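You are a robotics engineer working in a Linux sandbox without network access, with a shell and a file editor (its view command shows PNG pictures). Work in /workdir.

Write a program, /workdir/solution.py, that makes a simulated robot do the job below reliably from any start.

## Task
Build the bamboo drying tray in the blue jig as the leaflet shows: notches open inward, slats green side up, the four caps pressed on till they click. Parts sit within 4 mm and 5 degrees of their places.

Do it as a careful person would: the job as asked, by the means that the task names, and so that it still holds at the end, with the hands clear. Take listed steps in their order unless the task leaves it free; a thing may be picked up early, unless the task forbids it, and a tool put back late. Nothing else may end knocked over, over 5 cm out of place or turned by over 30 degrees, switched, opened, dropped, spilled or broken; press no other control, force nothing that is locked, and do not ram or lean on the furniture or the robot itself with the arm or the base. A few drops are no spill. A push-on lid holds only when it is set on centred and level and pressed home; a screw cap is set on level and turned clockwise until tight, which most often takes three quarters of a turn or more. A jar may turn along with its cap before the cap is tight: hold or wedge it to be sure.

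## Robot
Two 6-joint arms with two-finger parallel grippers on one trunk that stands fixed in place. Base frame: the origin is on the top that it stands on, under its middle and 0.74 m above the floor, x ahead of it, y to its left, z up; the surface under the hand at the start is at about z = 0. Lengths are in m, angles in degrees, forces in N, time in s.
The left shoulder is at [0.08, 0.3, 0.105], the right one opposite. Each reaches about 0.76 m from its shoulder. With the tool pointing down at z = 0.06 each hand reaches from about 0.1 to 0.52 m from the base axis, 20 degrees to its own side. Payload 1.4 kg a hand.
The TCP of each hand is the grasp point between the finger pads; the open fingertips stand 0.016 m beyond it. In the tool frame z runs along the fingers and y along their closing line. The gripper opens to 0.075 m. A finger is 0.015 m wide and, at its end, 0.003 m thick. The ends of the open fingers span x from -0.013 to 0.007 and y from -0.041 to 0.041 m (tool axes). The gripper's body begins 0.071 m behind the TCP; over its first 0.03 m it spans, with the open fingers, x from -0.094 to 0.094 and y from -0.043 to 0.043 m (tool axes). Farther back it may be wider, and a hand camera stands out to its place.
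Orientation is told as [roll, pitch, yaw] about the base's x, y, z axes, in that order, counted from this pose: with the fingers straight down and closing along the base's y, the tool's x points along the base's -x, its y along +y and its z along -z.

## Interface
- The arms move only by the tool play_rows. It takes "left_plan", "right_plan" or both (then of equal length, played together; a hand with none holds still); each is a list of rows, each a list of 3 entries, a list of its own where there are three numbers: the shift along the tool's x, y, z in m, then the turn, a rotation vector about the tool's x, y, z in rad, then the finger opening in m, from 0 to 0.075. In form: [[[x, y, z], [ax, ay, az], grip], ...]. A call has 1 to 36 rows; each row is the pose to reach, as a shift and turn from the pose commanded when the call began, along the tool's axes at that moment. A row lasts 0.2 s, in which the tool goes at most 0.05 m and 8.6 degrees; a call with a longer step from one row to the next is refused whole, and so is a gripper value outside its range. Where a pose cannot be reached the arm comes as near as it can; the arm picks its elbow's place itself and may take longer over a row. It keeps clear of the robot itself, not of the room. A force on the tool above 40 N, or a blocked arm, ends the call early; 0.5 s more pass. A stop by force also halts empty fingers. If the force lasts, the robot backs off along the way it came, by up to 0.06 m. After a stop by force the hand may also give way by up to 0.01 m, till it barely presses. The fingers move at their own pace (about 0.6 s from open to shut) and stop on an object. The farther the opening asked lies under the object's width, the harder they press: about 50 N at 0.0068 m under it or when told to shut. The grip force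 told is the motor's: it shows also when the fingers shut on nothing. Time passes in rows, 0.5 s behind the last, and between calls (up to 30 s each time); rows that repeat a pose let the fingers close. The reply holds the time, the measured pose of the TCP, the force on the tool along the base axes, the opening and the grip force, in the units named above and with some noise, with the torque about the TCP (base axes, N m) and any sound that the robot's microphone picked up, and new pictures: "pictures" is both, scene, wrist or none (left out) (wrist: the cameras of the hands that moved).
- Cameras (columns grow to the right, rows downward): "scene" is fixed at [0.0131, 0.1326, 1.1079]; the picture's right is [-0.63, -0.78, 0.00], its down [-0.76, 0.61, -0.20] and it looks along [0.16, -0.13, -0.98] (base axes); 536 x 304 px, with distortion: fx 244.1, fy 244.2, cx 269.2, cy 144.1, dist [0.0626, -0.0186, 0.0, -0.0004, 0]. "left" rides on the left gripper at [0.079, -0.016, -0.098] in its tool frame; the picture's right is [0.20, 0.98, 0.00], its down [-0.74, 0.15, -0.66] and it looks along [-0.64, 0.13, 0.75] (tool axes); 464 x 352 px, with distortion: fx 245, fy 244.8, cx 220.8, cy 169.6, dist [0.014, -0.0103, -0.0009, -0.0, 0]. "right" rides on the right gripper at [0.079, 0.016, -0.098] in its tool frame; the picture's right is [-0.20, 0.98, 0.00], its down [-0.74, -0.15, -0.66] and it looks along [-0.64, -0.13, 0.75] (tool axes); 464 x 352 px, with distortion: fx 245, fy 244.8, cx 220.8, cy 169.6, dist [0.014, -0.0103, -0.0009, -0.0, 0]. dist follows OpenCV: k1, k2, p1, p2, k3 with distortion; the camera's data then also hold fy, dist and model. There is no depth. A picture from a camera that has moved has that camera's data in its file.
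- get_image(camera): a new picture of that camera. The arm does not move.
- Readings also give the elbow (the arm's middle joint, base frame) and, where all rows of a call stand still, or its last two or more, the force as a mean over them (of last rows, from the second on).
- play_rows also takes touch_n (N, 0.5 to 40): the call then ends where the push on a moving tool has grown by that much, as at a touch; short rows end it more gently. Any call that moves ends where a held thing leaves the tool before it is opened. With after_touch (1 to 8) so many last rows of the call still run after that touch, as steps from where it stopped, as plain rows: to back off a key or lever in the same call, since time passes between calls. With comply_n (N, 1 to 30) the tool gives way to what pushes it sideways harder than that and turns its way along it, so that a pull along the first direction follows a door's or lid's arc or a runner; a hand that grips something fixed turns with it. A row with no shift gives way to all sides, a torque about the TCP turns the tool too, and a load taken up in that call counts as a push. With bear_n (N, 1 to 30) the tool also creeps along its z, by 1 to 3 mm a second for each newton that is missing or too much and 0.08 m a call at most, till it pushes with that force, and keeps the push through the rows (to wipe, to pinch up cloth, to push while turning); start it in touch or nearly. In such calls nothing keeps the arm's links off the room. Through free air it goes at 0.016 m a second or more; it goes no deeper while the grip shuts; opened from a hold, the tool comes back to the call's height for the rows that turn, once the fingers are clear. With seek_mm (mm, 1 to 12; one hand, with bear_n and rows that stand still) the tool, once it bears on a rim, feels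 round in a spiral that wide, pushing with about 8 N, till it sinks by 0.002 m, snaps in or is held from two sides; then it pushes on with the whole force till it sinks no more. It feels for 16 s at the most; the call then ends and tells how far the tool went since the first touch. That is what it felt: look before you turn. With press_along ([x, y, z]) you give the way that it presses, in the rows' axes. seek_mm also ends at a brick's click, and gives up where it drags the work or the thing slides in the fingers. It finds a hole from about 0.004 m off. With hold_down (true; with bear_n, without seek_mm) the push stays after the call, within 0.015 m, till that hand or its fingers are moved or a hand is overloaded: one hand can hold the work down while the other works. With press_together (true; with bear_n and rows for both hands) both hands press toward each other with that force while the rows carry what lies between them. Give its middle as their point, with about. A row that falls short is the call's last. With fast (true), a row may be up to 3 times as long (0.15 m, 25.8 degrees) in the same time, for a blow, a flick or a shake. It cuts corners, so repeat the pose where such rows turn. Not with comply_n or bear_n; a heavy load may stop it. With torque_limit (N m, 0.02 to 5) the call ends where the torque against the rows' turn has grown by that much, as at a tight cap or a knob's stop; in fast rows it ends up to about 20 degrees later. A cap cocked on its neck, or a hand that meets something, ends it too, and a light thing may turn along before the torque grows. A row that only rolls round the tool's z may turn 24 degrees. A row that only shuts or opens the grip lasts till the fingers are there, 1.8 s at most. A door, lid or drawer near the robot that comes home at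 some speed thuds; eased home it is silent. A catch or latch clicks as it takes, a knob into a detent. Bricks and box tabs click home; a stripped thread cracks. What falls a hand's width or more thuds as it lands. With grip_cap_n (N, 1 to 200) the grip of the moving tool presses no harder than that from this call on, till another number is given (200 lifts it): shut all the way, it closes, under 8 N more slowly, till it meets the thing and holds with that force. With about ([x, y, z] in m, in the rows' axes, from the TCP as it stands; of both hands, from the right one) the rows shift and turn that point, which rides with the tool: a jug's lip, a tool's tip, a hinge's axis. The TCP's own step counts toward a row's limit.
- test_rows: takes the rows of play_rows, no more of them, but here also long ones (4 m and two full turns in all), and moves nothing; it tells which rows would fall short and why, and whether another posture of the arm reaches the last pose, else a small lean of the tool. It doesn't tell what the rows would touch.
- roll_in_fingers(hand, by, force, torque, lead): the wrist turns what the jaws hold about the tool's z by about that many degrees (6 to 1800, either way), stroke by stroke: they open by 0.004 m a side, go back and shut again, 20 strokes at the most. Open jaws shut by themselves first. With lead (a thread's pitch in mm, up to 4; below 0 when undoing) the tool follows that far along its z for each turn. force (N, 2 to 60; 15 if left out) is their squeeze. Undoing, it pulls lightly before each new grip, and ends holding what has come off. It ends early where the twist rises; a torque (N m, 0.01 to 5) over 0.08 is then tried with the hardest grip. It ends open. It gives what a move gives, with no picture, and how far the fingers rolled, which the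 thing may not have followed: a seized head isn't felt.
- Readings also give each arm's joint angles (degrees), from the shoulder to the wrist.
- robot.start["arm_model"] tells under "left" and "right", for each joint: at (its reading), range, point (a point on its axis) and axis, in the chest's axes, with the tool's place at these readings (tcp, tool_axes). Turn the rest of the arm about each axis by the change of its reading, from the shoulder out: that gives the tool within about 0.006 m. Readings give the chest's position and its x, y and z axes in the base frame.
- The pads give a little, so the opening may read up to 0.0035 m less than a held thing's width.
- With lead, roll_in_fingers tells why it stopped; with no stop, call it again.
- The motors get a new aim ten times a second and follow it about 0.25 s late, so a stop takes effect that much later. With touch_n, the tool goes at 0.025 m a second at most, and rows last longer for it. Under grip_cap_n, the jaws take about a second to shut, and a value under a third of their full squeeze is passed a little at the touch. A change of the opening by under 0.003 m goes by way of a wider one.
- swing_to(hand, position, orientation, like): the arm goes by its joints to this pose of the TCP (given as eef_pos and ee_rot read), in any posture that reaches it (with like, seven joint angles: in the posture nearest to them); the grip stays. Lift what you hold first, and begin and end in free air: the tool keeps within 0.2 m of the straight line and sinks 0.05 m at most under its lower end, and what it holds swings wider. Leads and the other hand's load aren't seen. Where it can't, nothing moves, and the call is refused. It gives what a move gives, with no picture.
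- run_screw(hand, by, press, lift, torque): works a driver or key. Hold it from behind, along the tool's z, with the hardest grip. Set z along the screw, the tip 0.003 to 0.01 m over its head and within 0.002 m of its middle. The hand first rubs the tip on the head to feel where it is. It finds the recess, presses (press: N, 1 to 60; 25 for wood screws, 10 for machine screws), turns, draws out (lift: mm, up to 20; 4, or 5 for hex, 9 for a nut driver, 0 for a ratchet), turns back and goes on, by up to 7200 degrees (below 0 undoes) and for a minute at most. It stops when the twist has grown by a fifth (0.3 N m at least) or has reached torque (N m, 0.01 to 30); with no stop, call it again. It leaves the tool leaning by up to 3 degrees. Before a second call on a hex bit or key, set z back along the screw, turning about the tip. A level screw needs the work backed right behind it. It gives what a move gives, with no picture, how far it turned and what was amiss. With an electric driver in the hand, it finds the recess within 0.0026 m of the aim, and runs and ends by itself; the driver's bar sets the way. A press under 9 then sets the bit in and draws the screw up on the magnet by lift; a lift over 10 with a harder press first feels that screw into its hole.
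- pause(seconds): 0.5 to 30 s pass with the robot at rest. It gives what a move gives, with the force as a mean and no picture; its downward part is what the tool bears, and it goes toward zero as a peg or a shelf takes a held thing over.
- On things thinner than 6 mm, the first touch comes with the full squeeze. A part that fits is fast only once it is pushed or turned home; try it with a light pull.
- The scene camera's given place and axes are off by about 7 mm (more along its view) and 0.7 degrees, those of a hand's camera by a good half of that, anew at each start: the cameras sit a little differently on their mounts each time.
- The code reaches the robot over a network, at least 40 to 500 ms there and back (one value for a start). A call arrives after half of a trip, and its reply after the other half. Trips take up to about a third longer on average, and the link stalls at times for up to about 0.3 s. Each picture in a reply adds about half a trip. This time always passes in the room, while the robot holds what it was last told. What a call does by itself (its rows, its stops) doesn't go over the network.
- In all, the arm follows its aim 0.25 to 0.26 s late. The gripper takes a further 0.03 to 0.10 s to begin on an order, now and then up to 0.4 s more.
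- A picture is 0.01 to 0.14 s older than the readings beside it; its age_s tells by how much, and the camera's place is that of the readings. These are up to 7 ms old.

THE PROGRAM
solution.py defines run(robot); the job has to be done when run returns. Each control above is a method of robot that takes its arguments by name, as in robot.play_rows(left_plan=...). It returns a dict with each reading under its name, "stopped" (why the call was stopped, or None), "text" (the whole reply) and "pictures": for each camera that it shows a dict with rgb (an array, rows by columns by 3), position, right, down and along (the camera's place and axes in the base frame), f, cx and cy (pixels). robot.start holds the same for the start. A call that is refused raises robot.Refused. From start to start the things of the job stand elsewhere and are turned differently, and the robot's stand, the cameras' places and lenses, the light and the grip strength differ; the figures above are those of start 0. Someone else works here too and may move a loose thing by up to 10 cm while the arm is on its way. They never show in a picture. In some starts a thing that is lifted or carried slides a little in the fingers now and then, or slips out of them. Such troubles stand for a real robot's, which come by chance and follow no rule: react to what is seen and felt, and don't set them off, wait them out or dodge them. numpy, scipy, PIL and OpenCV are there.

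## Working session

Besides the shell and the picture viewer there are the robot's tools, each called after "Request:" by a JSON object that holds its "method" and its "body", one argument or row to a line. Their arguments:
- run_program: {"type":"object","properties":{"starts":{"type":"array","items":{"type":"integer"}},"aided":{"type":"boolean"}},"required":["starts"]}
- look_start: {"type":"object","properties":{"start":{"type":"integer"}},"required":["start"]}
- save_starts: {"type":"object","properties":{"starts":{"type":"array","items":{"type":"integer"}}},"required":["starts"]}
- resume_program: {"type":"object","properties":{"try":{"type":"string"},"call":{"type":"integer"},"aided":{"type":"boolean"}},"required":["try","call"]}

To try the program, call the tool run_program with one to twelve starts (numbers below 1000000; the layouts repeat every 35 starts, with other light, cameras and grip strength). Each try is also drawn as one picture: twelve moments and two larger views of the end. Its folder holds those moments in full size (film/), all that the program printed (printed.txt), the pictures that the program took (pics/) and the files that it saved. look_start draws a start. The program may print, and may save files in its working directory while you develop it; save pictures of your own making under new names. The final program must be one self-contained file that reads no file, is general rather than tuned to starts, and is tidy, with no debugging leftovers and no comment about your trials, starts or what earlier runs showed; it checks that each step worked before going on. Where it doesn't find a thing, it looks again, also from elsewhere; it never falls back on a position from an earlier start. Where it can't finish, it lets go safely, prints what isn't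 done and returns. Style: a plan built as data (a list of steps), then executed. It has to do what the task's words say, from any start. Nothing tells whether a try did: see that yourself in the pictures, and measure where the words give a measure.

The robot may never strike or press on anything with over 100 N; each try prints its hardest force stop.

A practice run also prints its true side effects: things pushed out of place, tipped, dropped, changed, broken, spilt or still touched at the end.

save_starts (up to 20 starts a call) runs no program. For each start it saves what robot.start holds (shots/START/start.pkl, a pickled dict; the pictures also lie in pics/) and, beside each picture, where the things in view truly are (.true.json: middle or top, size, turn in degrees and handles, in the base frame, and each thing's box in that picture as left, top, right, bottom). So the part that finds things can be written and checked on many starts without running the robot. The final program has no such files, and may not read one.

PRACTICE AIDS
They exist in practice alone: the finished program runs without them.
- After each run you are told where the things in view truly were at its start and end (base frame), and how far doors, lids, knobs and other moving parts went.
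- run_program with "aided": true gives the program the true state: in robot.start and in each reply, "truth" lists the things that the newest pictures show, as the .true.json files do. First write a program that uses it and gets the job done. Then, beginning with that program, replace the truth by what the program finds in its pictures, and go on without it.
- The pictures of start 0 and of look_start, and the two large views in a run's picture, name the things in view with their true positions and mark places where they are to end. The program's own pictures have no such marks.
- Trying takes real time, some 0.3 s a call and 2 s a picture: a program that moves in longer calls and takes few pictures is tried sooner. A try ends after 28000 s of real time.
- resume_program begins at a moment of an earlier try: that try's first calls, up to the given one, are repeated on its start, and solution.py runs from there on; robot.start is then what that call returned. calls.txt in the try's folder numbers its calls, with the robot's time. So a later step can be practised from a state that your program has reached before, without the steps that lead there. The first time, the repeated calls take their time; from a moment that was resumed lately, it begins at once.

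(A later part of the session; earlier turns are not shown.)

```bash
cd /workdir; cat src/i_job.py
```

```text
# ---------------------------------------------------------------- the job

@dataclass(frozen=True)
class Step:
    action: str
    kind: str
    x: float = 0.0
    y: float = 0.0

    def __str__(self):
        place = f" at x = {self.x:+.3f}, y = {self.y:+.3f} of the jig" if self.action == "fit" else "s"
        return f"{self.action} the {self.kind}{place}"


def make_plan():
    """The leaflet's steps in their order; each layer is checked before the next goes on."""
    sides = (1, -1)
    return [Step("find", "part"),
            *(Step("fit", "batten", 0, s * PIN_Y) for s in sides), Step("check", "batten"),
            *(Step("fit", "rail", s * PIN_X, 0) for s in sides), Step("check", "rail"),
            *(Step("fit", "slat", 0, k * PITCH) for k in range(-4, 5)), Step("check", "slat"),
            *(Step("fit", "strip", s * PIN_X, 0) for s in sides), Step("check", "strip"),
            *(Step("fit", "cap", s * PIN_X, -t * PIN_Y) for t in sides for s in sides)]


TRIES = 26
# For each kind: the height of its underside in place, and how far above that it meets what guides it.
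LEVEL = {"batten": 0.012, "rail": 0.026, "slat": 0.0362, "strip": 0.046, "cap": 0.0552}
ENTRY = {"batten": 0.0062, "rail": 0.041, "slat": 0.0081, "strip": 0.021, "cap": 0.0118}
# The stages of a part's way in, each a list of poses in mm: the shift toward its far end, and the heights of its far
# and near ends.  It is lined up at the first.  A slat's far end goes in first and is pushed against the rail's wall.
WAY_IN = {"batten": [[(0, 9, 9)], [(0, -2.5, -2.5)]],
          "rail": [[(0, 44, 47)], [(0, 36, 39), (0, 32, 32)], [(0, 16, 16)], [(0, -2.5, -2.5)]],
          "slat": [[(-3, 11, 20)], [(-3, 3, 12), (3, 3, 12), (3, -1, -1), (0, -2, -2), (0, -0.3, -0.3)]],
          "strip": [[(0, 24, 27)], [(0, 16, 19), (0, 12, 12)], [(0, -2.5, -2.5)]],
          "cap": [[(0, 15, 15)], [(0, 3, 3)], [(0, -2.5, -2.5), (0, 3, 3)]]}
# How far (mm) the near end, which the camera may not see, is swung aside at each attempt to find its pin.
SWINGS = dict.fromkeys(("rail", "strip"), (0, 0, 2, -2, 3.5, -3.5))
IN_HAND = spread(np.array([1.0, 0.3, 0.7]) * MM, np.array([0.4, 0.7, 0.4]) * DEG)
CREEP = spread(np.array([0.3, 0.05, 0.2]) * MM, np.array([0.05, 0.2, 0.05]) * DEG)
SLIDE = spread(np.array([5, 0.3, 3]) * MM, np.array([0.4, 4, 0.4]) * DEG)


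def sloped(T, form, shift, ahead, behind):
    """The pose shifted along its x, with its two ends raised by these heights."""
    return T @ pose((shift, 0, (ahead + behind) / 2), turn((0, (behind - ahead) / form.length, 0)))


def clamped(T, form):
    """A part's pose in the tool's frame once the jaws have squared and centred it."""
    across = T[1, :3] * [form.round, 1, 0]
    across = T[:3, :3] @ across / np.linalg.norm(across)
    T = about(PAD, np.cross(across, [0, 1, 0]) / np.sinc(np.arccos(min(across[1], 1)) / np.pi)) @ T
    return pose((0, -T[1, 3], 0)) @ T


class Job:
    def __init__(self, robot):
        self.robot, self.eyes = robot, Eyes(robot)
        self.belief, self.hands = self.eyes.belief, self.eyes.hands
        self.plan, self.step, self.in_work, self.begun, self.jig_shots = [], None, None, [], []

    # ---- places

    def placed(self, kind):
        return [part for part in self.belief.parts if part.kind == kind and part.slot]

    def goals(self, step=None):
        """The poses that will do for a step's part, from where the parts under it truly lie."""
        step = step or self.step
        if step.kind == "batten":
            a, b = np.array([[-PIN_X, step.y], [PIN_X, step.y]])
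        elif step.kind == "slat":
            a, b = (apply(rail.pose, [[np.sign(rail.slot.x) * step.y, 0, 0]])[0, :2] for rail in self.placed("rail"))
        else:
            pins = np.vstack([apply(batten.pose, [[-PIN_X, 0, 0], [PIN_X, 0, 0]])[:, :2]
                              for batten in self.placed("batten")])
            ys = (step.y, step.y) if step.kind == "cap" else (-np.sign(step.x) * PIN_Y, np.sign(step.x) * PIN_Y)
            a, b = (pins[np.linalg.norm(pins - [step.x, y], axis=1).argmin()] for y in ys)
        return flat(*(a + b) / 2, np.arctan2(*(b - a)[::-1]), LEVEL[step.kind]) @ UPRIGHT[step.kind].likes

    def nearest_goal(self, T, step=None):
        goals = self.goals(step)
        return goals[np.argmax(goals[:, :2, 0] @ T[:2, 0])]

    def seated(self, form, T, step=None):
        """Whether a part in this pose is in the step's place."""
        miss = np.abs(apply(T, form.ends) - apply(self.nearest_goal(T, step), form.ends))
        return not form.tipped and (miss < np.array([3.5 if form.kind == "batten" else 2.5, 2.5, 3]) * MM).all()

    def planner(self, part):
        return Planner(self.belief, self.eyes.foreign, self.eyes.bare, part)

    def loose_strip(self, step=None):
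        """The strip under the step's cap, if no cap holds it yet: pressed at one end, it would seesaw."""
        step = step or self.step
        if step.kind == "cap" and all(cap.slot.x != step.x for cap in self.placed("cap")):
            return next(strip for strip in self.placed("strip") if strip.slot.x == step.x)
        return None

    def choose(self, loose):
        """The cheapest move that brings one of these parts to the step's place, or nearer to it."""
        goals, side = self.goals(), "right" if self.loose_strip() else None
        loose = [part for part in loose if self.step not in part.misfits] or loose
        first = [part for part in loose if part is self.in_work or part.pose[2, 3] > 5 * MM]
        planners = sorted(map(self.planner, first or loose),
                          key=lambda planner: (planner.starts[0] + planner.barred(side) / 200).min())[:2]
        if planners[0].starts[0].min() > DRAG_COST and planners[0].drag().cost < DRAG_COST:
            return planners[0].drag()
        return min((planner.move_to(goals, side) for planner in planners), key=lambda move: move.cost)

    def lost(self, part, reason, step=None):
        """Gives up what was known of a part's place and notes where to look for it.  Returns the trouble to raise."""
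        form, upright, goal = part.form, UPRIGHT[part.kind], self.goals(step)[0]
        self.eyes.hints.append((form, Room(self.belief, without=part).resting(form, part.pose)))
        if np.linalg.norm((part.pose - goal)[:2, 3]) < 0.03:
            heights = np.linspace(0, ENTRY[part.kind], 2 + int(ENTRY[part.kind] / 0.02))
            self.eyes.hints += [(upright, sloped(goal, upright, 0, a, b)) for a, b in product(heights, heights)
                                if a == b or not upright.round]
        part.forget()
        return Trouble(f"the {part.kind} {reason}")

    # ---- handling

    def other(self, hand):
        return next(each for each in self.hands.values() if each is not hand)

    def approach(self, move):
        """Brings the hand close over the part, and makes sure on the way that the part is still there."""
        hand, part, planned = self.eyes.use(move.side), move.part, move.part.pose
        part.failed.append(planned @ move.tool)
        for close in (False, True):
            hand.grip = move.opening if close else max(move.opening, 0.05)
            if close:
                hand.settle(raised(part.pose @ move.tool, part.form.height + 2 * MM), picture=True)
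            else:
                hand.travel(raised(planned @ move.tool, 0.04), picture=True)
            if not self.eyes.spot(hand, part, MM if close else 1.5 * MM):
                self.eyes.ghosts.append((part.form, planned))
                raise self.lost(part, "is not where it was")
            if close:
                self.eyes.tell_ends(hand, part)
            if np.abs(part.miss(planned)).max() > min(4 + self.begun.count(self.step), 10) * MM:
                part.failed.pop()
                raise Trouble(f"the {part.kind} lies otherwise than it did")
        cover(self.eyes.bare, apply(part.pose, part.form.corners(0.014)), 1)
        return hand

    def drag(self, hand, move):
        part = move.part
        for T, pace in ((part.pose, 0.004), (move.target, 0.002)):
            hand.glide(raised(T @ move.tool, -0.012), pace=pace)
            log("  drag", np.round(step_to(T @ move.tool, hand.tool) * np.repeat([1 / MM, 1 / DEG], 3), 1))
        hand.glide(raised(hand.tool, 0.03))
        part.failed.clear()
        self.eyes.hints.append((part.form, move.target))
        self.lost(part, "has been dragged")

    def grasp(self, hand, form):
        """Shuts the jaws; tells whether they have something of this form's width."""
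        hand.set_grip(0)
        log("  width", hand.arm.opening)
        return form.width - 3.7 * MM < hand.arm.opening < form.width + 2 * MM

    def take(self, hand, move):
        part = self.in_work = move.part
        tool, hand.clicked = part.pose @ move.tool, False
        hand.settle(tool, pace=0.002, shake=0.55)
        log("  at grasp", np.round(step_to(tool, hand.tool) * np.repeat([1 / MM, 1 / DEG], 3), 1))
        if hand.tool[2, 3] - tool[2, 3] > 2 * MM:
            hand.settle(raised(tool, tool[2, 3] - hand.tool[2, 3]), shake=0.55)
            log("  at grasp again", np.round(step_to(tool, hand.tool) * np.repeat([1 / MM, 1 / DEG], 3), 1))
        if hand.tool[2, 3] - tool[2, 3] > 4.5 * MM or not self.grasp(hand, part.form):
            self.release(hand)
            raise self.lost(part, "did not come between the fingers")
        part.put(clamped(inverse(hand.tool) @ part.pose, part.form), IN_HAND, hand.arm)
        part.firm, part.as_taken = True, self.eyes.picture(hand) if part.kind == "cap" else None
        hand.glide(raised(hand.tool, 0.025), picture=True, pace=0.004)
        self.watch(hand, insist=True)
        part.failed.pop()

    def feel(self, hand):
        if hand.arm.opening < hand.load.form.width - 5 * MM:
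            raise self.lost(hand.load, "has slipped out of the fingers")

    def watch(self, hand, insist=False):
        """Measures how the part sits in the hand.  Once it has slid it must be taken anew before it is fitted."""
        self.feel(hand)
        part, before = hand.load, hand.load.own_pose()
        slid = [(pose((0, 0, 3 * MM)) @ pivot(angle) @ before, SLIDE, 0.1) for angle in (0, -8, 8, -16, 16, -25, 25)]
        if not part.as_taken:
            part.firm &= self.eyes.look(hand, part, [(before, CREEP, 0)] + slid)
        elif self.eyes.has_shifted(hand, part):
            self.eyes.look(hand, part, slid[:3])
            part.firm, part.as_taken = False, self.eyes.picture(hand)
        else:
            self.eyes.look(hand, part, [(before, CREEP, 0)], enough=0)
        change = part.own_pose() @ inverse(before)
        log("   in hand", np.round(step_to(pose(PAD), change @ pose(PAD)) * np.repeat([1 / MM, 1 / DEG], 3), 1))
        part.firm &= np.linalg.norm(apply(change, [PAD]) - PAD) < 3 * MM and change[2, 2] > np.cos(6 * DEG)
        if insist and not part.firm:
            raise Trouble(f"the {part.kind} does not sit in the fingers as it was taken")

    def lower(self, hand, *poses):
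        """Shakes the load down through these poses."""
        hand.settle(*(T @ inverse(hand.load.own_pose()) for T in poses), picture=True, pace=0.0015, shake=0.55)
        self.watch(hand)

    def release(self, hand):
        part = hand.load
        if part:
            part.put(part.pose, part.form.lying(MM))
        hand.set_grip(max(hand.grip, hand.arm.opening + 8 * MM))
        hand.settle(raised(hand.tool, 0.025), picture=bool(part), pace=0.004, shake=0)
        for other in self.belief.parts[1:]:
            other.loosen(other.form.lying((0.5 if other.slot else 0.2) * MM))

    def lay_down(self, hand, T, lean=0):
        """Lets the load go in this pose, unless something holds it up."""
        part = hand.load
        leaning = inverse(part.own_pose()) @ pivot(lean) @ part.own_pose()
        hand.travel(raised(T, 0.015) @ leaning @ inverse(part.own_pose()), picture=True)
        self.watch(hand)
        self.lower(hand, raised(T, -2.5 * MM) @ leaning)
        log("  laid", np.round(part.miss(T) / MM, 1).tolist())
        if part.miss(T)[:, 2].max() > (7 + 4 * part.held_up) * MM:
            part.held_up += 1
            cover(self.eyes.bare, apply(T, part.form.corners(0.01)), 0)
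            raise Trouble(f"something is in the way of the {part.kind}")
        part.held_up = 0
        self.release(hand)
        part.put(Room(self.belief, without=part).resting(part.form, part.pose), part.form.lying(MM))
        if T[2, 2] < 0.9 or not self.eyes.spot(hand, part, MM):
            raise self.lost(part, "has to be looked for where it was laid down")

    def put_aside(self, hand):
        self.eyes.use(hand.side).set_grip(0)
        self.feel(hand)
        self.lay_down(hand, *self.planner(hand.load).aside(self.goals()))

    def hand_over(self, giver):
        """Passes a tipped part to the other hand, which then holds it upright."""
        part, upright = giver.load, UPRIGHT[giver.load.kind]
        taker = spare = self.other(giver)
        cost, meeting, tool = self.planner(part).meeting(giver.arm, part.own_pose())
        log("  meeting", cost, meeting.round(2).tolist(), tool.round(2).tolist())
        if cost >= NEVER:
            raise Trouble(f"the hands cannot meet at the {part.kind}")
        giver.travel(meeting, picture=True)
        self.watch(giver, insist=True)
        taker.grip = upright.width + 0.03
        taker.travel(part.pose @ part.form.upright @ tool @ pose((0, 0, -0.07)), picture=True)
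        try:
            for back in (0.04, 0.02, 0):
                self.eyes.look(taker, part, [(part.own_pose(), IN_HAND, 0)])
                taker.settle(part.pose @ part.form.upright @ tool @ pose((0, 0, -back)), picture=back > 0)
            if not self.grasp(taker, upright):
                raise Trouble(f"the other hand did not get the {part.kind}")
            held = clamped(inverse(taker.tool) @ part.pose @ part.form.upright, upright)
            part.put(held, 6 * IN_HAND, taker.arm, upright)
            spare = giver
        finally:
            spare.withdraw()

    def line_up(self, hand, aim):
        """Brings the load to the pose that aim gives, as that is measured on the way."""
        part = hand.load
        for count in range(5):
            hand.settle(aim() @ inverse(part.own_pose()), picture=count == 0)
            if count == 0:
                self.watch(hand, insist=True)
            log("  miss", np.round(part.miss(aim()) / MM, 1).tolist())
            if np.abs(part.miss(aim())[:, :2]).max() < ((1.2 if part.kind == "slat" else 0.6) + 0.15 * count) * MM:
                break

    def insert(self, hand, near):
        """Lines the load up with its place and lets it down, again and again if need be.  True once it is in."""
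        part, (hover, *stages) = hand.load, WAY_IN[hand.load.kind]
        far_is_ahead = part.own_pose()[0, 0] < 0

        def at(row):
            shift, far, close = np.array(row) * [1 + attempt / 3, 1, 1] * MM
            far_end = part.form.ends[int(far_is_ahead)]
            goal = self.nearest_goal(near) @ about(far_end, swing * MM / part.form.length * UP)
            return sloped(goal, part.form, *((shift, far, close) if far_is_ahead else (-shift, close, far)))

        def passes(stage):
            self.lower(hand, *map(at, stage))
            log("  down", stage[-1][1], np.round(part.miss(self.nearest_goal(near)) / MM, 1).tolist())
            return hand.clicked or part.miss(at(stage[-1]))[:, 2].max() < 5.8 * MM

        attempt = swing = 0
        hand.travel(raised(at(hover[0]), 0.012) @ inverse(part.own_pose()), picture=True)
        self.watch(hand, insist=True)
        self.steady_strip(hand)
        for attempt, swing in enumerate(SWINGS.get(part.kind, [0] * 4)):
            self.line_up(hand, lambda: at(hover[0]))
            if all(map(passes, stages)):
                return True
        return False

    def steady_strip(self, hand):
        """While this hand is over its pin, sets the other's fingertips on the strip if that is still loose."""
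        strip = self.loose_strip()
        move = strip and self.planner(strip).steady(self.other(hand).side, hand.tool)
        log("  steady", move and (round(move.cost, 1), (strip.pose @ move.tool)[:3, 3].round(3), round(np.degrees(np.arccos(-move.tool[2, 2])))))
        if move and move.cost < NEVER:
            helper = self.hands[move.side]
            helper.grip = 0.0
            helper.travel(raised(strip.pose @ move.tool, 0.025), picture=True)
            self.eyes.look(helper, strip, [(strip.pose, strip.form.lying(0), 0)])
            helper.settle(raised(strip.pose @ move.tool, -3 * MM), pace=0.003, shake=0.55)

    def press(self, hand):
        """Presses a cap that is on its pin harder, unless its strip may seesaw.  If it does not click, lifts it off."""
        part, goal = hand.load, self.nearest_goal(hand.load.pose)
        suits = any(step.y == self.step.y for step in part.misfits)
        safe = suits or not (self.loose_strip() and self.other(hand).parked)
        log("  gentle", hand.clicked, "safe", bool(safe))
        for force in (8, 14):
            if safe and not hand.clicked:
                hand.play([hand.aim] * 14, bear_n=force, press_along=(-hand.tool[2, :3]).tolist())
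                log("  bear", force, np.round(part.miss(goal)[0] / MM, 1), "lean", np.round(part.pose[:2, 2] / DEG, 1), np.round(hand.tool[:3, 3] / MM, 1), hand.clicked)
                if not hand.clicked:
                    self.lower(hand, raised(goal, 3 * MM))
        if not hand.clicked:
            self.lower(hand, raised(goal, 16 * MM))
        return hand.clicked

    def next_pin(self, hand):
        """Turns to a free pin that the held cap has not been tried on, and gives the pose there.

        A cap clicks on just one of each batten's two pins, so the same batten comes first.
        """
        part, taken = hand.load, [cap.slot for cap in self.placed("cap")]
        self.eyes.use(hand.side)
        if not part.firm:
            raise Trouble("the cap has shifted in the fingers")
        part.misfits.append(self.step)
        free = [step for step in self.plan if step.kind == "cap" and step not in part.misfits + taken]
        for step in sorted(free, key=lambda step: (step.y != self.step.y, bool(self.loose_strip(step)))):
            goals = self.goals(step)
            costs = self.planner(part).held_costs(goals)
            log("  next pin", step, costs.min())
            if costs.min() < 2 * RELAY_COST:
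                self.step = step
                return goals[costs.argmin()]
        raise Trouble("the cap did not click")

    def leave_cap(self, hand):
        """Lets go of a cap that has clicked."""
        part = hand.load
        part.slot = self.step
        self.release(hand)
        part.put(self.goals()[0], part.form.lying(MM))
        self.eyes.use(hand.side)

    def leave_part(self, hand):
        """Lets go of a part in its place.  At that height it must then fit pictures from above and from its side."""
        part = hand.load

        def fits():
            T = self.nearest_goal(part.pose)
            T = levelled(part.pose, T[2, 3]) if np.abs(part.miss(T)[:, :2]).max() < 2.5 * MM else T
            part.put(T, part.form.lying(1.5 * MM))
            seen = self.eyes.look(hand, part, [(T, part.form.lying(0), 0)], enough=0.55)
            log("  result", seen, np.round(part.miss(self.nearest_goal(T)) / MM, 1).tolist())
            return seen and self.seated(part.form, part.pose)

        self.release(hand)
        if not (fits() and any(self.eyes.shoot(*view) and fits() for view in self.eyes.side_views(hand, part))):
            raise self.lost(part, "is not seen in its place")

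    def install(self, hand, target):
        """Fits the load and lets go of it; a cap goes from pin to pin till it clicks."""
        part = hand.load
        while self.insert(hand, target):
            if part.kind != "cap":
                return self.leave_part(hand)
            if self.press(hand):
                return self.leave_cap(hand)
            target = self.next_pin(hand)
        self.put_aside(hand)
        raise self.lost(part, "does not go in")

    def make(self, move):
        hand = self.approach(move)
        if move.way == "drag":
            self.drag(hand, move)
            return
        self.take(hand, move)
        if move.way == "fit":
            self.install(hand, move.target)
        elif move.way == "hand over":
            self.hand_over(hand)
        else:
            self.lay_down(hand, move.target)

    # ---- the steps: each tells whether it is done, and else gets nearer to that

    def find(self, step):
        eyes = self.eyes
        eyes.calibrate()
        self.begun.append(step)
        if not self.jig_shots:
            self.jig_shots = eyes.find_jig(eyes.scene_chart if self.begun.count(step) % 2 else eyes.hand_chart)
        chart = eyes.survey(shots=self.jig_shots, untouched=True)
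        seen = chart.sharp > 0.2
        eyes.foreign[seen] = np.minimum(chart.foreign(), grown(eyes.foreign, 0.03))[seen]
        if any(self.belief.missing(kind) for kind in COUNT):
            eyes.survey(untouched=True)
        return True

    def fit(self, step):
        self.step = step
        self.begun.append(step)
        loose = [part for part in self.belief.parts if part.kind == step.kind and not part.slot]
        for part in loose:
            if step.kind != "cap" and self.seated(part.form, part.pose):
                part.put(levelled(part.pose, LEVEL[step.kind]), part.form.lying(0.7 * MM))
                part.slot = step
        if any(part.slot == step for part in self.belief.parts):
            return True
        if not loose:
            self.eyes.survey()
            return False
        move = self.choose(loose)
        log(f"{step}: {move.way} {move.side} cost {move.cost:.1f} form {FORMS[step.kind].index(move.part.form)} tilt {np.degrees(np.arccos(-move.tool[2, 2])):.0f} at {move.tool[0, 3]:.3f} opening {move.opening:.3f} from {move.part.pose[:3, 3].round(3)}")
        if move.cost >= NEVER:
            for arm in self.belief.arms.values():
                arm.most_strain += 3 * DEG
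            raise self.lost(move.part, "cannot be taken where it is seen")
        self.make(move)
        return False

    def check(self, step):
        if step not in self.begun:
            parts = self.placed(step.kind)
            shots = self.eyes.tour(np.vstack([apply(part.pose, part.form.ends) for part in parts]), 3, 0.7)
            for part in parts:
                rating, T = self.eyes.trial(part, part.form, part.pose, shots)
                log("  check", round(rating, 2), np.round((apply(T, part.form.ends) - apply(self.nearest_goal(T, part.slot), part.form.ends)) / MM, 1).tolist())
                if rating < SEEN or not self.seated(part.form, T, part.slot):
                    self.lost(part, "is no longer in its place", part.slot)
            self.begun.append(step)
            return False
        return all(self.fit(slot) for slot in self.plan if (slot.action, slot.kind) == ("fit", step.kind))

    def free_hands(self):
        for hand in self.hands.values():
            if hand.load and hand.load.kind == "cap" and hand.clicked:
                self.leave_cap(hand)
            elif hand.load:
                self.put_aside(hand)
            elif hand.grip == 0 and hand.arm.opening > 4 * MM:
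                self.release(hand)

    def carry_out(self, step):
        """Works at a step till it is seen to be done, clearing up after each mishap."""
        for _ in range(TRIES):
            try:
                self.free_hands()
                self.eyes.search()
                if getattr(self, step.action)(step):
                    return True
            except (Trouble, self.robot.Refused) as trouble:
                print(f"While trying to {step}: {trouble}")
        return False

    def leave(self):
        """Lays down whatever is held and takes the hands clear."""
        for _ in range(6):
            with suppress(Trouble, self.robot.Refused):
                self.free_hands()
                for hand in self.hands.values():
                    hand.park()
                return

    def run(self, plan):
        self.plan = plan
        undone = list(dropwhile(self.carry_out, plan))
        self.leave()
        for step in undone:
            print("Not done:", step)


def log(*words, quiet=False):
    quiet or print(*words)


def run(robot):
    Job(robot).run(make_plan())
```

```bash
cd /workdir; cat src/g_hand.py; cat src/d_belief.py
```

```text
# ---------------------------------------------------------------- moving an arm

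TRAVEL_HEIGHT = 0.098
# The most that each joint turns in a row: the hand dips below its path when shoulder and elbow go fast.
STRIDE = np.array([7, 3, 3, 7, 7, 7]) * DEG
PARKED = np.array([0, -25, 105, 75, 0, 0]) * DEG
# Shaking the joints by about their friction's dead band lets them come to rest on their aim.
SHAKE = np.array([0.5, 0.8, -0.5, 0.8, 0.8, 0.8]) * DEG


class Trouble(Exception):
    """A step went wrong in a way that another attempt may mend."""


class Hand:
    def __init__(self, robot, belief, side, foreign):
        self.robot, self.belief, self.side, self.arm, self.foreign = robot, belief, side, belief.arms[side], foreign
        self.aim = self.sent = self.arm.q
        self.bias, self.grip, self.reply, self.parked, self.clicked = np.zeros(6), OPEN, robot.start, False, False

    @property
    def tool(self):
        return self.arm.tool()[0]

    @property
    def load(self):
        return next((part for part in self.belief.parts if part.holder is self.arm), None)

    @property
    def foot(self):
        return apply(self.arm.base_pose(), [SHOULDER[self.side]])[0] * [1, 1, 0]

    def play(self, path, picture=False, **options):
        """Sends joint aims, one a row, with rows put in between where a step is long.  Tells what cut it short."""
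        aims = [self.sent]
        for q in np.array(path) + self.bias:
            step = step_to(forward(self.side, aims[-1])[0], forward(self.side, q)[0]).reshape(2, 3)
            count = max(*np.linalg.norm(step, axis=1) / [0.035, 7 * DEG], *np.abs(q - aims[-1]) / STRIDE)
            aims += list(np.linspace(aims[-1], q, int(count) + 2)[1:])
        self.parked, self.aim = False, path[-1]
        for first in range(1, len(aims), 36):
            origin, chunk = inverse(forward(self.side, self.sent)[0]), aims[first:first + 36]
            steps = [step_to(np.eye(4), origin @ forward(self.side, q)[0]) for q in chunk]
            rows = [[step[:3].tolist(), step[3:].tolist(), float(self.grip)] for step in steps]
            extra = {"pictures": "wrist"} if picture and first + 36 >= len(aims) else {}
            self.hear(self.robot.play_rows(**{self.side + "_plan": rows}, **extra, **options))
            self.sent, stop = chunk[-1], self.reply["stopped"]
            if not stop and "out of reach" in self.reply["text"]:
                stop = "out of reach"
            if not stop and not options and np.abs(self.arm.q - self.sent).max() > 6 * DEG:
                stop = "held back by something"
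            if stop or options:
                log("   STOP", str(stop)[:40], len(chunk), "sent", np.round(self.sent / DEG, 1), "off", np.round((self.arm.q - self.sent) / DEG, 1), np.round(step_to(forward(self.side, self.sent)[0], forward(self.side, self.arm.q)[0]) * np.repeat([1 / MM, 1 / DEG], 3), 1), self.reply[self.side + "_wrist_force"])
                self.stay()
            if stop:
                if strain(self.arm.q) > 50 * DEG:
                    self.arm.most_strain = min(self.arm.most_strain, strain(self.arm.q) - DEG)
                return stop
        return None

    def hear(self, reply):
        self.reply = reply
        self.clicked |= any(sound in str(reply.get("heard")) for sound in ("snap", "click"))
        for arm in self.belief.arms.values():
            arm.read(reply)

    def stay(self):
        """Makes the pose where the arm stands the commanded one, as after a stop that is not known."""
        self.aim = self.sent = self.arm.q
        reading = [self.reply[f"{self.side}_{name}"] for name in ("eef_pos", "ee_rot", "joint angles")]
        with suppress(self.robot.Refused):
            self.hear(self.robot.swing_to(hand=self.side, position=reading[0], orientation=reading[1], like=reading[2]))

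    def go(self, path, picture=False):
        stop = self.play(path, picture)
        if stop:
            raise Trouble(f"the {self.side} arm was stopped: {stop}")

    def set_grip(self, opening, picture=False):
        self.grip = float(np.clip(opening, 0, OPEN))
        self.go([self.aim] * 4, picture)

    def outline(self):
        """Points on the fingers, the hand and its load."""
        points = [jaw_points(self.grip)[::5], BODY_CORNERS]
        if self.load:
            points.append(apply(self.load.own_pose(), self.load.form.underside()))
        return np.vstack(points)

    def scrape(self, poses):
        """How far the load, with the tool in these poses, reaches into the room round the trunk and the shoulders."""
        if not self.load:
            return np.zeros(len(poses))
        points = apply(inverse(self.arm.base_pose()) @ poses @ self.load.own_pose(), self.load.form.underside())
        gaps = np.linalg.norm(points[..., None, :2] - [foot[:2] for _, foot in FEET], axis=-1)
        return np.maximum(0.1 - gaps.min((1, 2)), 0)

    def within_reach(self, T, wary=False):
        """Joint angles for this pose, shifted to or from the shoulder as far as the arm or the things about ask."""
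        inward, shifts = (self.foot - T[:3, 3]) * [1, 1, 0], np.r_[0:30:0.5, 30:150:3, -5:-155:-5] * MM
        tries = np.tile(T, (len(shifts), 1, 1))
        tries[:, :3, 3] += shifts[:, None] * inward / np.linalg.norm(inward)
        room = np.minimum(self.arm.joints(tries)[1], DEG)
        if wary:
            scrape = self.scrape(tries)
            room -= risk(self.foreign, tries, self.outline()) + np.maximum(scrape, scrape[0] * (shifts > 0))
        q = self.arm.joints(tries[np.argmax(room >= room.max() - 0.1 * DEG)])[0]
        return np.clip(q, LIMITS[:, 0] + DEG / 2, LIMITS[:, 1] - DEG / 2)

    def line(self, A, B, pace=0.012):
        step = step_to(A, B)
        count = int(max(np.linalg.norm(step[:3]), 0.15 * np.linalg.norm(step[3:])) / pace) + 1
        return [self.within_reach(nudged(A, step * (i + 1) / count)) for i in range(count)]

    def aloft(self, T):
        """The pose raised till the fingers and their load pass over all parts."""
        return raised(T, max(0, TRAVEL_HEIGHT - apply(T, self.outline())[:, 2].min()))

    def arc(self, A, B):
        """A path round the arm's foot along which a level load stays level."""
        foot = self.foot

        def polar(T):
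            x, y, z = T[:3, 3] - foot
            ahead = -T[:3, 0] @ [1, 1j, 0]
            heading = np.arctan2(y, x) + np.angle(ahead / (x + 1j * y))
            return np.array([np.arctan2(y, x), np.hypot(x, y), z, heading]), turn(-heading * UP) @ T[:3, :3]

        (a, axes_a), (b, axes_b) = polar(A), polar(B)
        tilt = step_to(pose(axes=axes_a), pose(axes=axes_b))[3:]
        count = int(np.abs(np.r_[(b - a) * [12, 35, 35, 9], tilt * 9]).max()) + 1
        path = []
        for share in np.arange(1, count + 1) / count:
            swing, radius, z, heading = a + share * (b - a)
            position = foot + [radius * np.cos(swing), radius * np.sin(swing), z]
            T = pose(position, turn(heading * UP) @ turn(share * tilt) @ axes_a)
            path.append(self.within_reach(self.aloft(T), wary=True))
        return path

    def travel(self, T, picture=False):
        """Up, across and down to this pose; it ends at rest."""
        here = self.arm.tool_at(self.aim)
        up = self.line(here, self.aloft(here))
        across = self.arc(self.arm.tool_at(up[-1]), self.arm.tool_at(self.within_reach(self.aloft(T))))
        over = self.line(self.arm.tool_at(across[-1]), self.aloft(T))
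        down = self.line(self.arm.tool_at(over[-1]), T)
        self.go(up + up[-1:] + across + over + down + down[-1:] * 2, picture)

    def glide(self, T, picture=False, pace=0.008):
        path = self.line(self.arm.tool_at(self.aim), T, pace)
        self.go(path + path[-1:] * 2, picture)

    def settle(self, *poses, picture=False, pace=0.006, shake=1.0):
        """Goes through poses nearby with shaking joints, so that it keeps to the line and comes to rest on the last."""
        path = []
        for A, B in zip([self.arm.tool_at(self.aim), *poses], poses):
            path += path[-1:] * 3 + self.line(A, B, pace)
        widths = np.r_[np.full(len(path), 0.55), np.linspace(shake, 0, int(14 * shake) + 1)]
        path += path[-1:] * (len(widths) - len(path))
        self.go(np.array(path) + np.outer(widths * (-1) ** np.arange(len(path), 0, -1), SHAKE), picture)
        log("   settle", np.round((self.arm.q - self.aim) / DEG, 2), np.round(step_to(poses[-1], self.tool)[:3] / MM, 1))
        if shake == 1:
            self.bias = np.clip(self.bias + 0.5 * np.clip(self.aim - self.arm.q, -DEG, DEG), -DEG, DEG)

    def withdraw(self):
        """Opens the jaws and draws them straight back."""
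        self.set_grip(max(self.grip, self.arm.opening + 0.02))
        self.glide(self.tool @ pose((0, 0, -0.07)))

    def park(self):
        if not self.parked:
            self.travel(self.arm.tool_at(PARKED))
            self.parked = True


# ---------------------------------------------------------------- what is known: arms and parts in one filter

def tool_reading(reply, side):
    axes = Rotation.from_euler("xyz", reply[side + "_ee_rot"], degrees=True).as_matrix() @ TOOL_DOWN
    return pose(reply[side + "_eef_pos"], axes)


def strain(q):
    """How far the wrist is bent, less what the elbow's bend makes up for; some arms cannot follow where it is high."""
    return q[..., 3] - q[..., 2] / 2


class Filter:
    def __init__(self):
        self.mean, self.cov = np.zeros(0), np.zeros((0, 0))

    def add(self, cov, mean=0.0):
        at = np.arange(len(cov)) + len(self.mean)
        self.mean, self.cov = np.r_[self.mean, np.zeros(len(cov)) + mean], block_diag(self.cov, cov)
        return at

    def loosen(self, at, cov):
        self.cov[np.ix_(at, at)] += cov

    def reset(self, at, cov):
        self.mean[at] = self.cov[at] = self.cov[:, at] = 0
        self.loosen(at, cov)


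class ArmModel:
    """Where an arm's tool and camera truly are, given its readings."""
    PLAY, MOST_STRAIN = 0.11 * DEG, 73 * DEG

    def __init__(self, state, start, side, base):
        self.state, self.side, self.anchor, self.most_strain = state, side, base, self.MOST_STRAIN
        self.reply, self.opening = start, start[side + "_gripper_width"]
        self.q = joints_for(side, tool_reading(start, side))[0]
        self.mount = inverse(tool_reading(start, side)) @ Picture(start["pictures"][side]).pose
        # The joints' zero errors are largely made up for in the usual posture.
        T, points, axes = forward(side, np.array([0, 25, 77, 78, 0, 0]) * DEG)
        tied = np.eye(12)
        tied[:3, 6:] = -base[:3, :3] @ np.cross(axes, T[:3, 3] - points).T
        doubt = spread(np.array([15, 15, 4]) * MM, np.array([0.5, 0.7, 1.5, 0.6, 0.8, 0.8, 2.7, 2.7, 2.2]) * DEG)
        self.base, self.zeros = np.split(state.add(tied @ doubt @ tied.T), 2)
        self.sag = state.add(spread(np.array([0, 1, 1, 2, 2, 0]) * DEG), np.array([0, 1, 1, 3.5, 1.5, 0]) * DEG)
        self.play = state.add(spread([self.PLAY] * 6))
        self.seat = state.add(spread([4 * MM] * 3, [0.45 * DEG] * 3))

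    def read(self, reply):
        self.reply, self.opening = reply, reply[self.side + "_gripper_width"]
        q = joints_for(self.side, tool_reading(reply, self.side))[0]
        travel, self.q, state = np.abs(q - self.q), q, self.state
        kept = np.exp(-travel / (1.5 * DEG))
        state.mean[self.play] *= kept
        state.cov[self.play] *= kept[:, None]
        state.cov[:, self.play] *= kept
        state.loosen(self.play, np.diag(self.PLAY ** 2 * (1 - kept ** 2)))
        state.loosen(self.zeros, np.diag((0.03 * DEG) ** 2 * travel))

    def levers(self, q):
        T, points, axes = forward(self.side, q)
        return -np.cross(axes, apply(T, [[0.035, 0, -0.11]]) - points)[:, 2]

    def joint_errors(self, q, x):
        return x[self.zeros] + x[self.play] + x[self.sag] * self.levers(q)

    def base_pose(self):
        return nudged(self.anchor, self.state.mean[self.base])

    def tool(self, x=None):
        """The tool's pose, and its twist for a change of each entry of the state."""
        x = self.state.mean if x is None else x
        base = nudged(self.anchor, x[self.base])
        T, points, axes = forward(self.side, self.q + self.joint_errors(self.q, x))
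        axes = axes @ base[:3, :3].T
        screws, change = np.c_[np.cross(apply(base, points), axes), axes].T, np.zeros((6, len(x)))
        change[:, self.base], change[:, self.sag] = twists(base[:3, 3]), screws * self.levers(self.q)
        change[:, self.zeros] = change[:, self.play] = screws
        return base @ T, change

    def camera(self, x):
        tool, change = self.tool(x)
        T = tool @ nudged(self.mount, x[self.seat])
        change[:, self.seat] = twists(T[:3, 3], tool[:3, :3])
        return T, change

    def joints(self, T):
        """The joint readings that put the tool at these poses, and the least room left to any limit."""
        T = inverse(self.base_pose()) @ T
        q, bent = joints_for(self.side, T)
        q = q - (self.joint_errors(q, self.state.mean) if q.ndim == 1 else self.state.mean[self.zeros])
        room = np.minimum(np.minimum(q - LIMITS[:, 0], LIMITS[:, 1] - q).min(-1), 4 * body_gap(self.side, q, T))
        elbow = np.minimum(bent, q[..., 2] - BEND) - 10 * DEG
        return q, np.minimum.reduce([room, elbow, self.most_strain - strain(q)])

    def tool_at(self, q):
        return self.base_pose() @ forward(self.side, q + self.joint_errors(q, self.state.mean))[0]

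    def bodies(self, tool):
        jaws = [tool @ pose((0, s * self.opening / 2, 0)) for s in (1, -1)]
        return [*zip(FINGERS[self.side], jaws), (PALM, tool)]


class Part:
    """A part's pose: in the jig's frame, or in the tool's frame while a hand holds it."""

    def __init__(self, state, kind):
        self.state, self.kind, self.at = state, kind, state.add(np.zeros((6, 6)))
        self.form, self.anchor, self.holder, self.slot = UPRIGHT[kind], None, None, None
        self.firm, self.held_up, self.as_taken = True, 0, None
        # The grasps that came to nothing, and the steps at whose pins a cap did not click.
        self.failed, self.misfits = [], []

    def put(self, T, doubt, holder=None, form=None):
        self.anchor, self.holder, self.form = T, holder, form or self.form
        self.state.reset(self.at, doubt)

    def forget(self):
        self.slot = None
        self.put(None, np.zeros((6, 6)))

    def loosen(self, doubt):
        self.state.loosen(self.at, doubt)

    def own_pose(self, x=None):
        return nudged(self.anchor, (self.state.mean if x is None else x)[self.at])

    def placed(self, x):
        frame, change = self.holder.tool(x) if self.holder else (np.eye(4), np.zeros((6, len(x))))
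        T = frame @ self.own_pose(x)
        change[:, self.at] = twists(T[:3, 3], frame[:3, :3])
        return T, change

    @property
    def pose(self):
        return self.placed(self.state.mean)[0]

    def miss(self, T):
        """How far each end is from where it would be in this pose."""
        return apply(self.pose, self.form.ends) - apply(T, self.form.ends)


@dataclass(eq=False)
class Fit:
    mean: np.ndarray
    cov: np.ndarray
    scores: dict
    overall: float

    def score(self, part):
        """The share of this part's edges that the picture shows."""
        score, count = self.scores.get(part, (0, 0))
        return score * count / (count + 2) if part else self.overall


class Belief:
    def __init__(self, start, base):
        self.state = Filter()
        self.arms = {side: ArmModel(self.state, start, side, base) for side in SHOULDER}
        self.stock = [Part(self.state, kind) for kind, count in COUNT.items() for _ in range(count)]
        self.stock[0].anchor = np.eye(4)

    @property
    def parts(self):
        """The parts whose places are known."""
        return [part for part in self.stock if part.anchor is not None]

    def missing(self, kind):
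        return [part for part in self.stock if part.anchor is None and part.kind == kind]

    @contextmanager
    def supposing(self):
        """What is assumed and learnt inside is forgotten afterwards."""
        mean, cov = self.state.mean.copy(), self.state.cov.copy()
        kept = [(part.anchor, part.form) for part in self.stock]
        yield
        self.state.mean, self.state.cov = mean, cov
        for part, (anchor, form) in zip(self.stock, kept):
            part.anchor, part.form = anchor, form

    @contextmanager
    def recalling(self, arm, reply):
        """Inside, the arm stands as it did at this reply."""
        now = arm.reply
        arm.read(reply)
        yield
        arm.read(now)

    def view(self, arm, picture, x):
        """Puts the camera where the state says; gives the bodies, and how each moves against the camera."""
        picture.pose, camera_change = arm.camera(x)
        rows = [(part.form.shape, *part.placed(x)) for part in self.parts]
        for each in [arm] + [part.holder for part in self.parts if part.holder not in (None, arm)]:
            tool, change = each.tool(x)
            rows += [(*body, change) for body in each.bodies(tool)]
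        picture.bodies = [row[:2] for row in rows]
        return picture.bodies, np.array([row[2] for row in rows]) - camera_change

    def fit(self, arm, picture, fingers=False):
        """Fits the state to a hand's picture, from coarse to fine.  Nothing is changed yet."""
        mean, cov, count = self.state.mean, self.state.cov, len(self.parts)
        wanted = (count, count + 1) if fingers else range(count)
        x, shrink = mean.copy(), 1.0
        bodies, changes = self.view(arm, picture, x)
        picture.balance(bodies)
        for _ in range(5):
            edges = Edges(picture, bodies, wanted)
            if len(edges.body) < 15:
                return Fit(mean, cov, {}, 0.0)
            moved, gain = edges.measure(bodies)
            relative = changes @ cov @ changes.transpose(0, 2, 1)
            doubt = np.sqrt(np.abs(np.einsum("ni,nij,nj->n", gain, relative[edges.body], gain)))
            widest = shrink * np.percentile(doubt, 97)
            edges.search(int(np.clip(2.5 * widest + 2, 3, 60)))
            members = edges.body == np.arange(len(bodies))[:, None]
            for _ in range(5):
                blur = np.hypot(shrink * doubt, 0.7)
                gap, weight = edges.match(moved, blur)
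                scores = members @ weight / np.maximum(members.sum(1), 1)
                trust = np.clip((scores - 0.15) / 0.25, 0, 1) * 0.3 / np.sqrt(1 + members.sum(1) / 200)
                weighted = gain * (weight * trust[edges.body] / blur ** 2)[:, None]
                info = (members @ (weighted[:, :, None] * gain[:, None]).reshape(-1, 36)).reshape(-1, 6, 6)
                stacked = changes.reshape(-1, len(x))
                info = stacked.T @ (info @ changes).reshape(-1, len(x))
                pull = stacked.T @ (members @ (weighted * gap[:, None])).ravel()
                after = np.linalg.solve(np.eye(len(x)) + cov @ info, cov)
                x = mean + after @ (pull + info @ (x - mean))
                bodies, changes = self.view(arm, picture, x)
                moved, gain = edges.measure(bodies)
                shrink *= 0.72
            if widest < 2.5:
                break
        weight = edges.match(moved, np.full(len(moved), 0.7))[1]
        log("", picture.__dict__.update(edges=edges), quiet=True)
        scores = {part: (weight[seen].mean(), seen.sum()) for part, seen in zip(self.parts, members) if seen.any()}
        return Fit(x, (after + after.T) / 2, scores, weight.mean())

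    def accept(self, fit):
        self.state.mean, self.state.cov = fit.mean.copy(), fit.cov.copy()
        for part in self.parts:
            part.anchor = part.own_pose()
            self.state.mean[part.at] = 0
```

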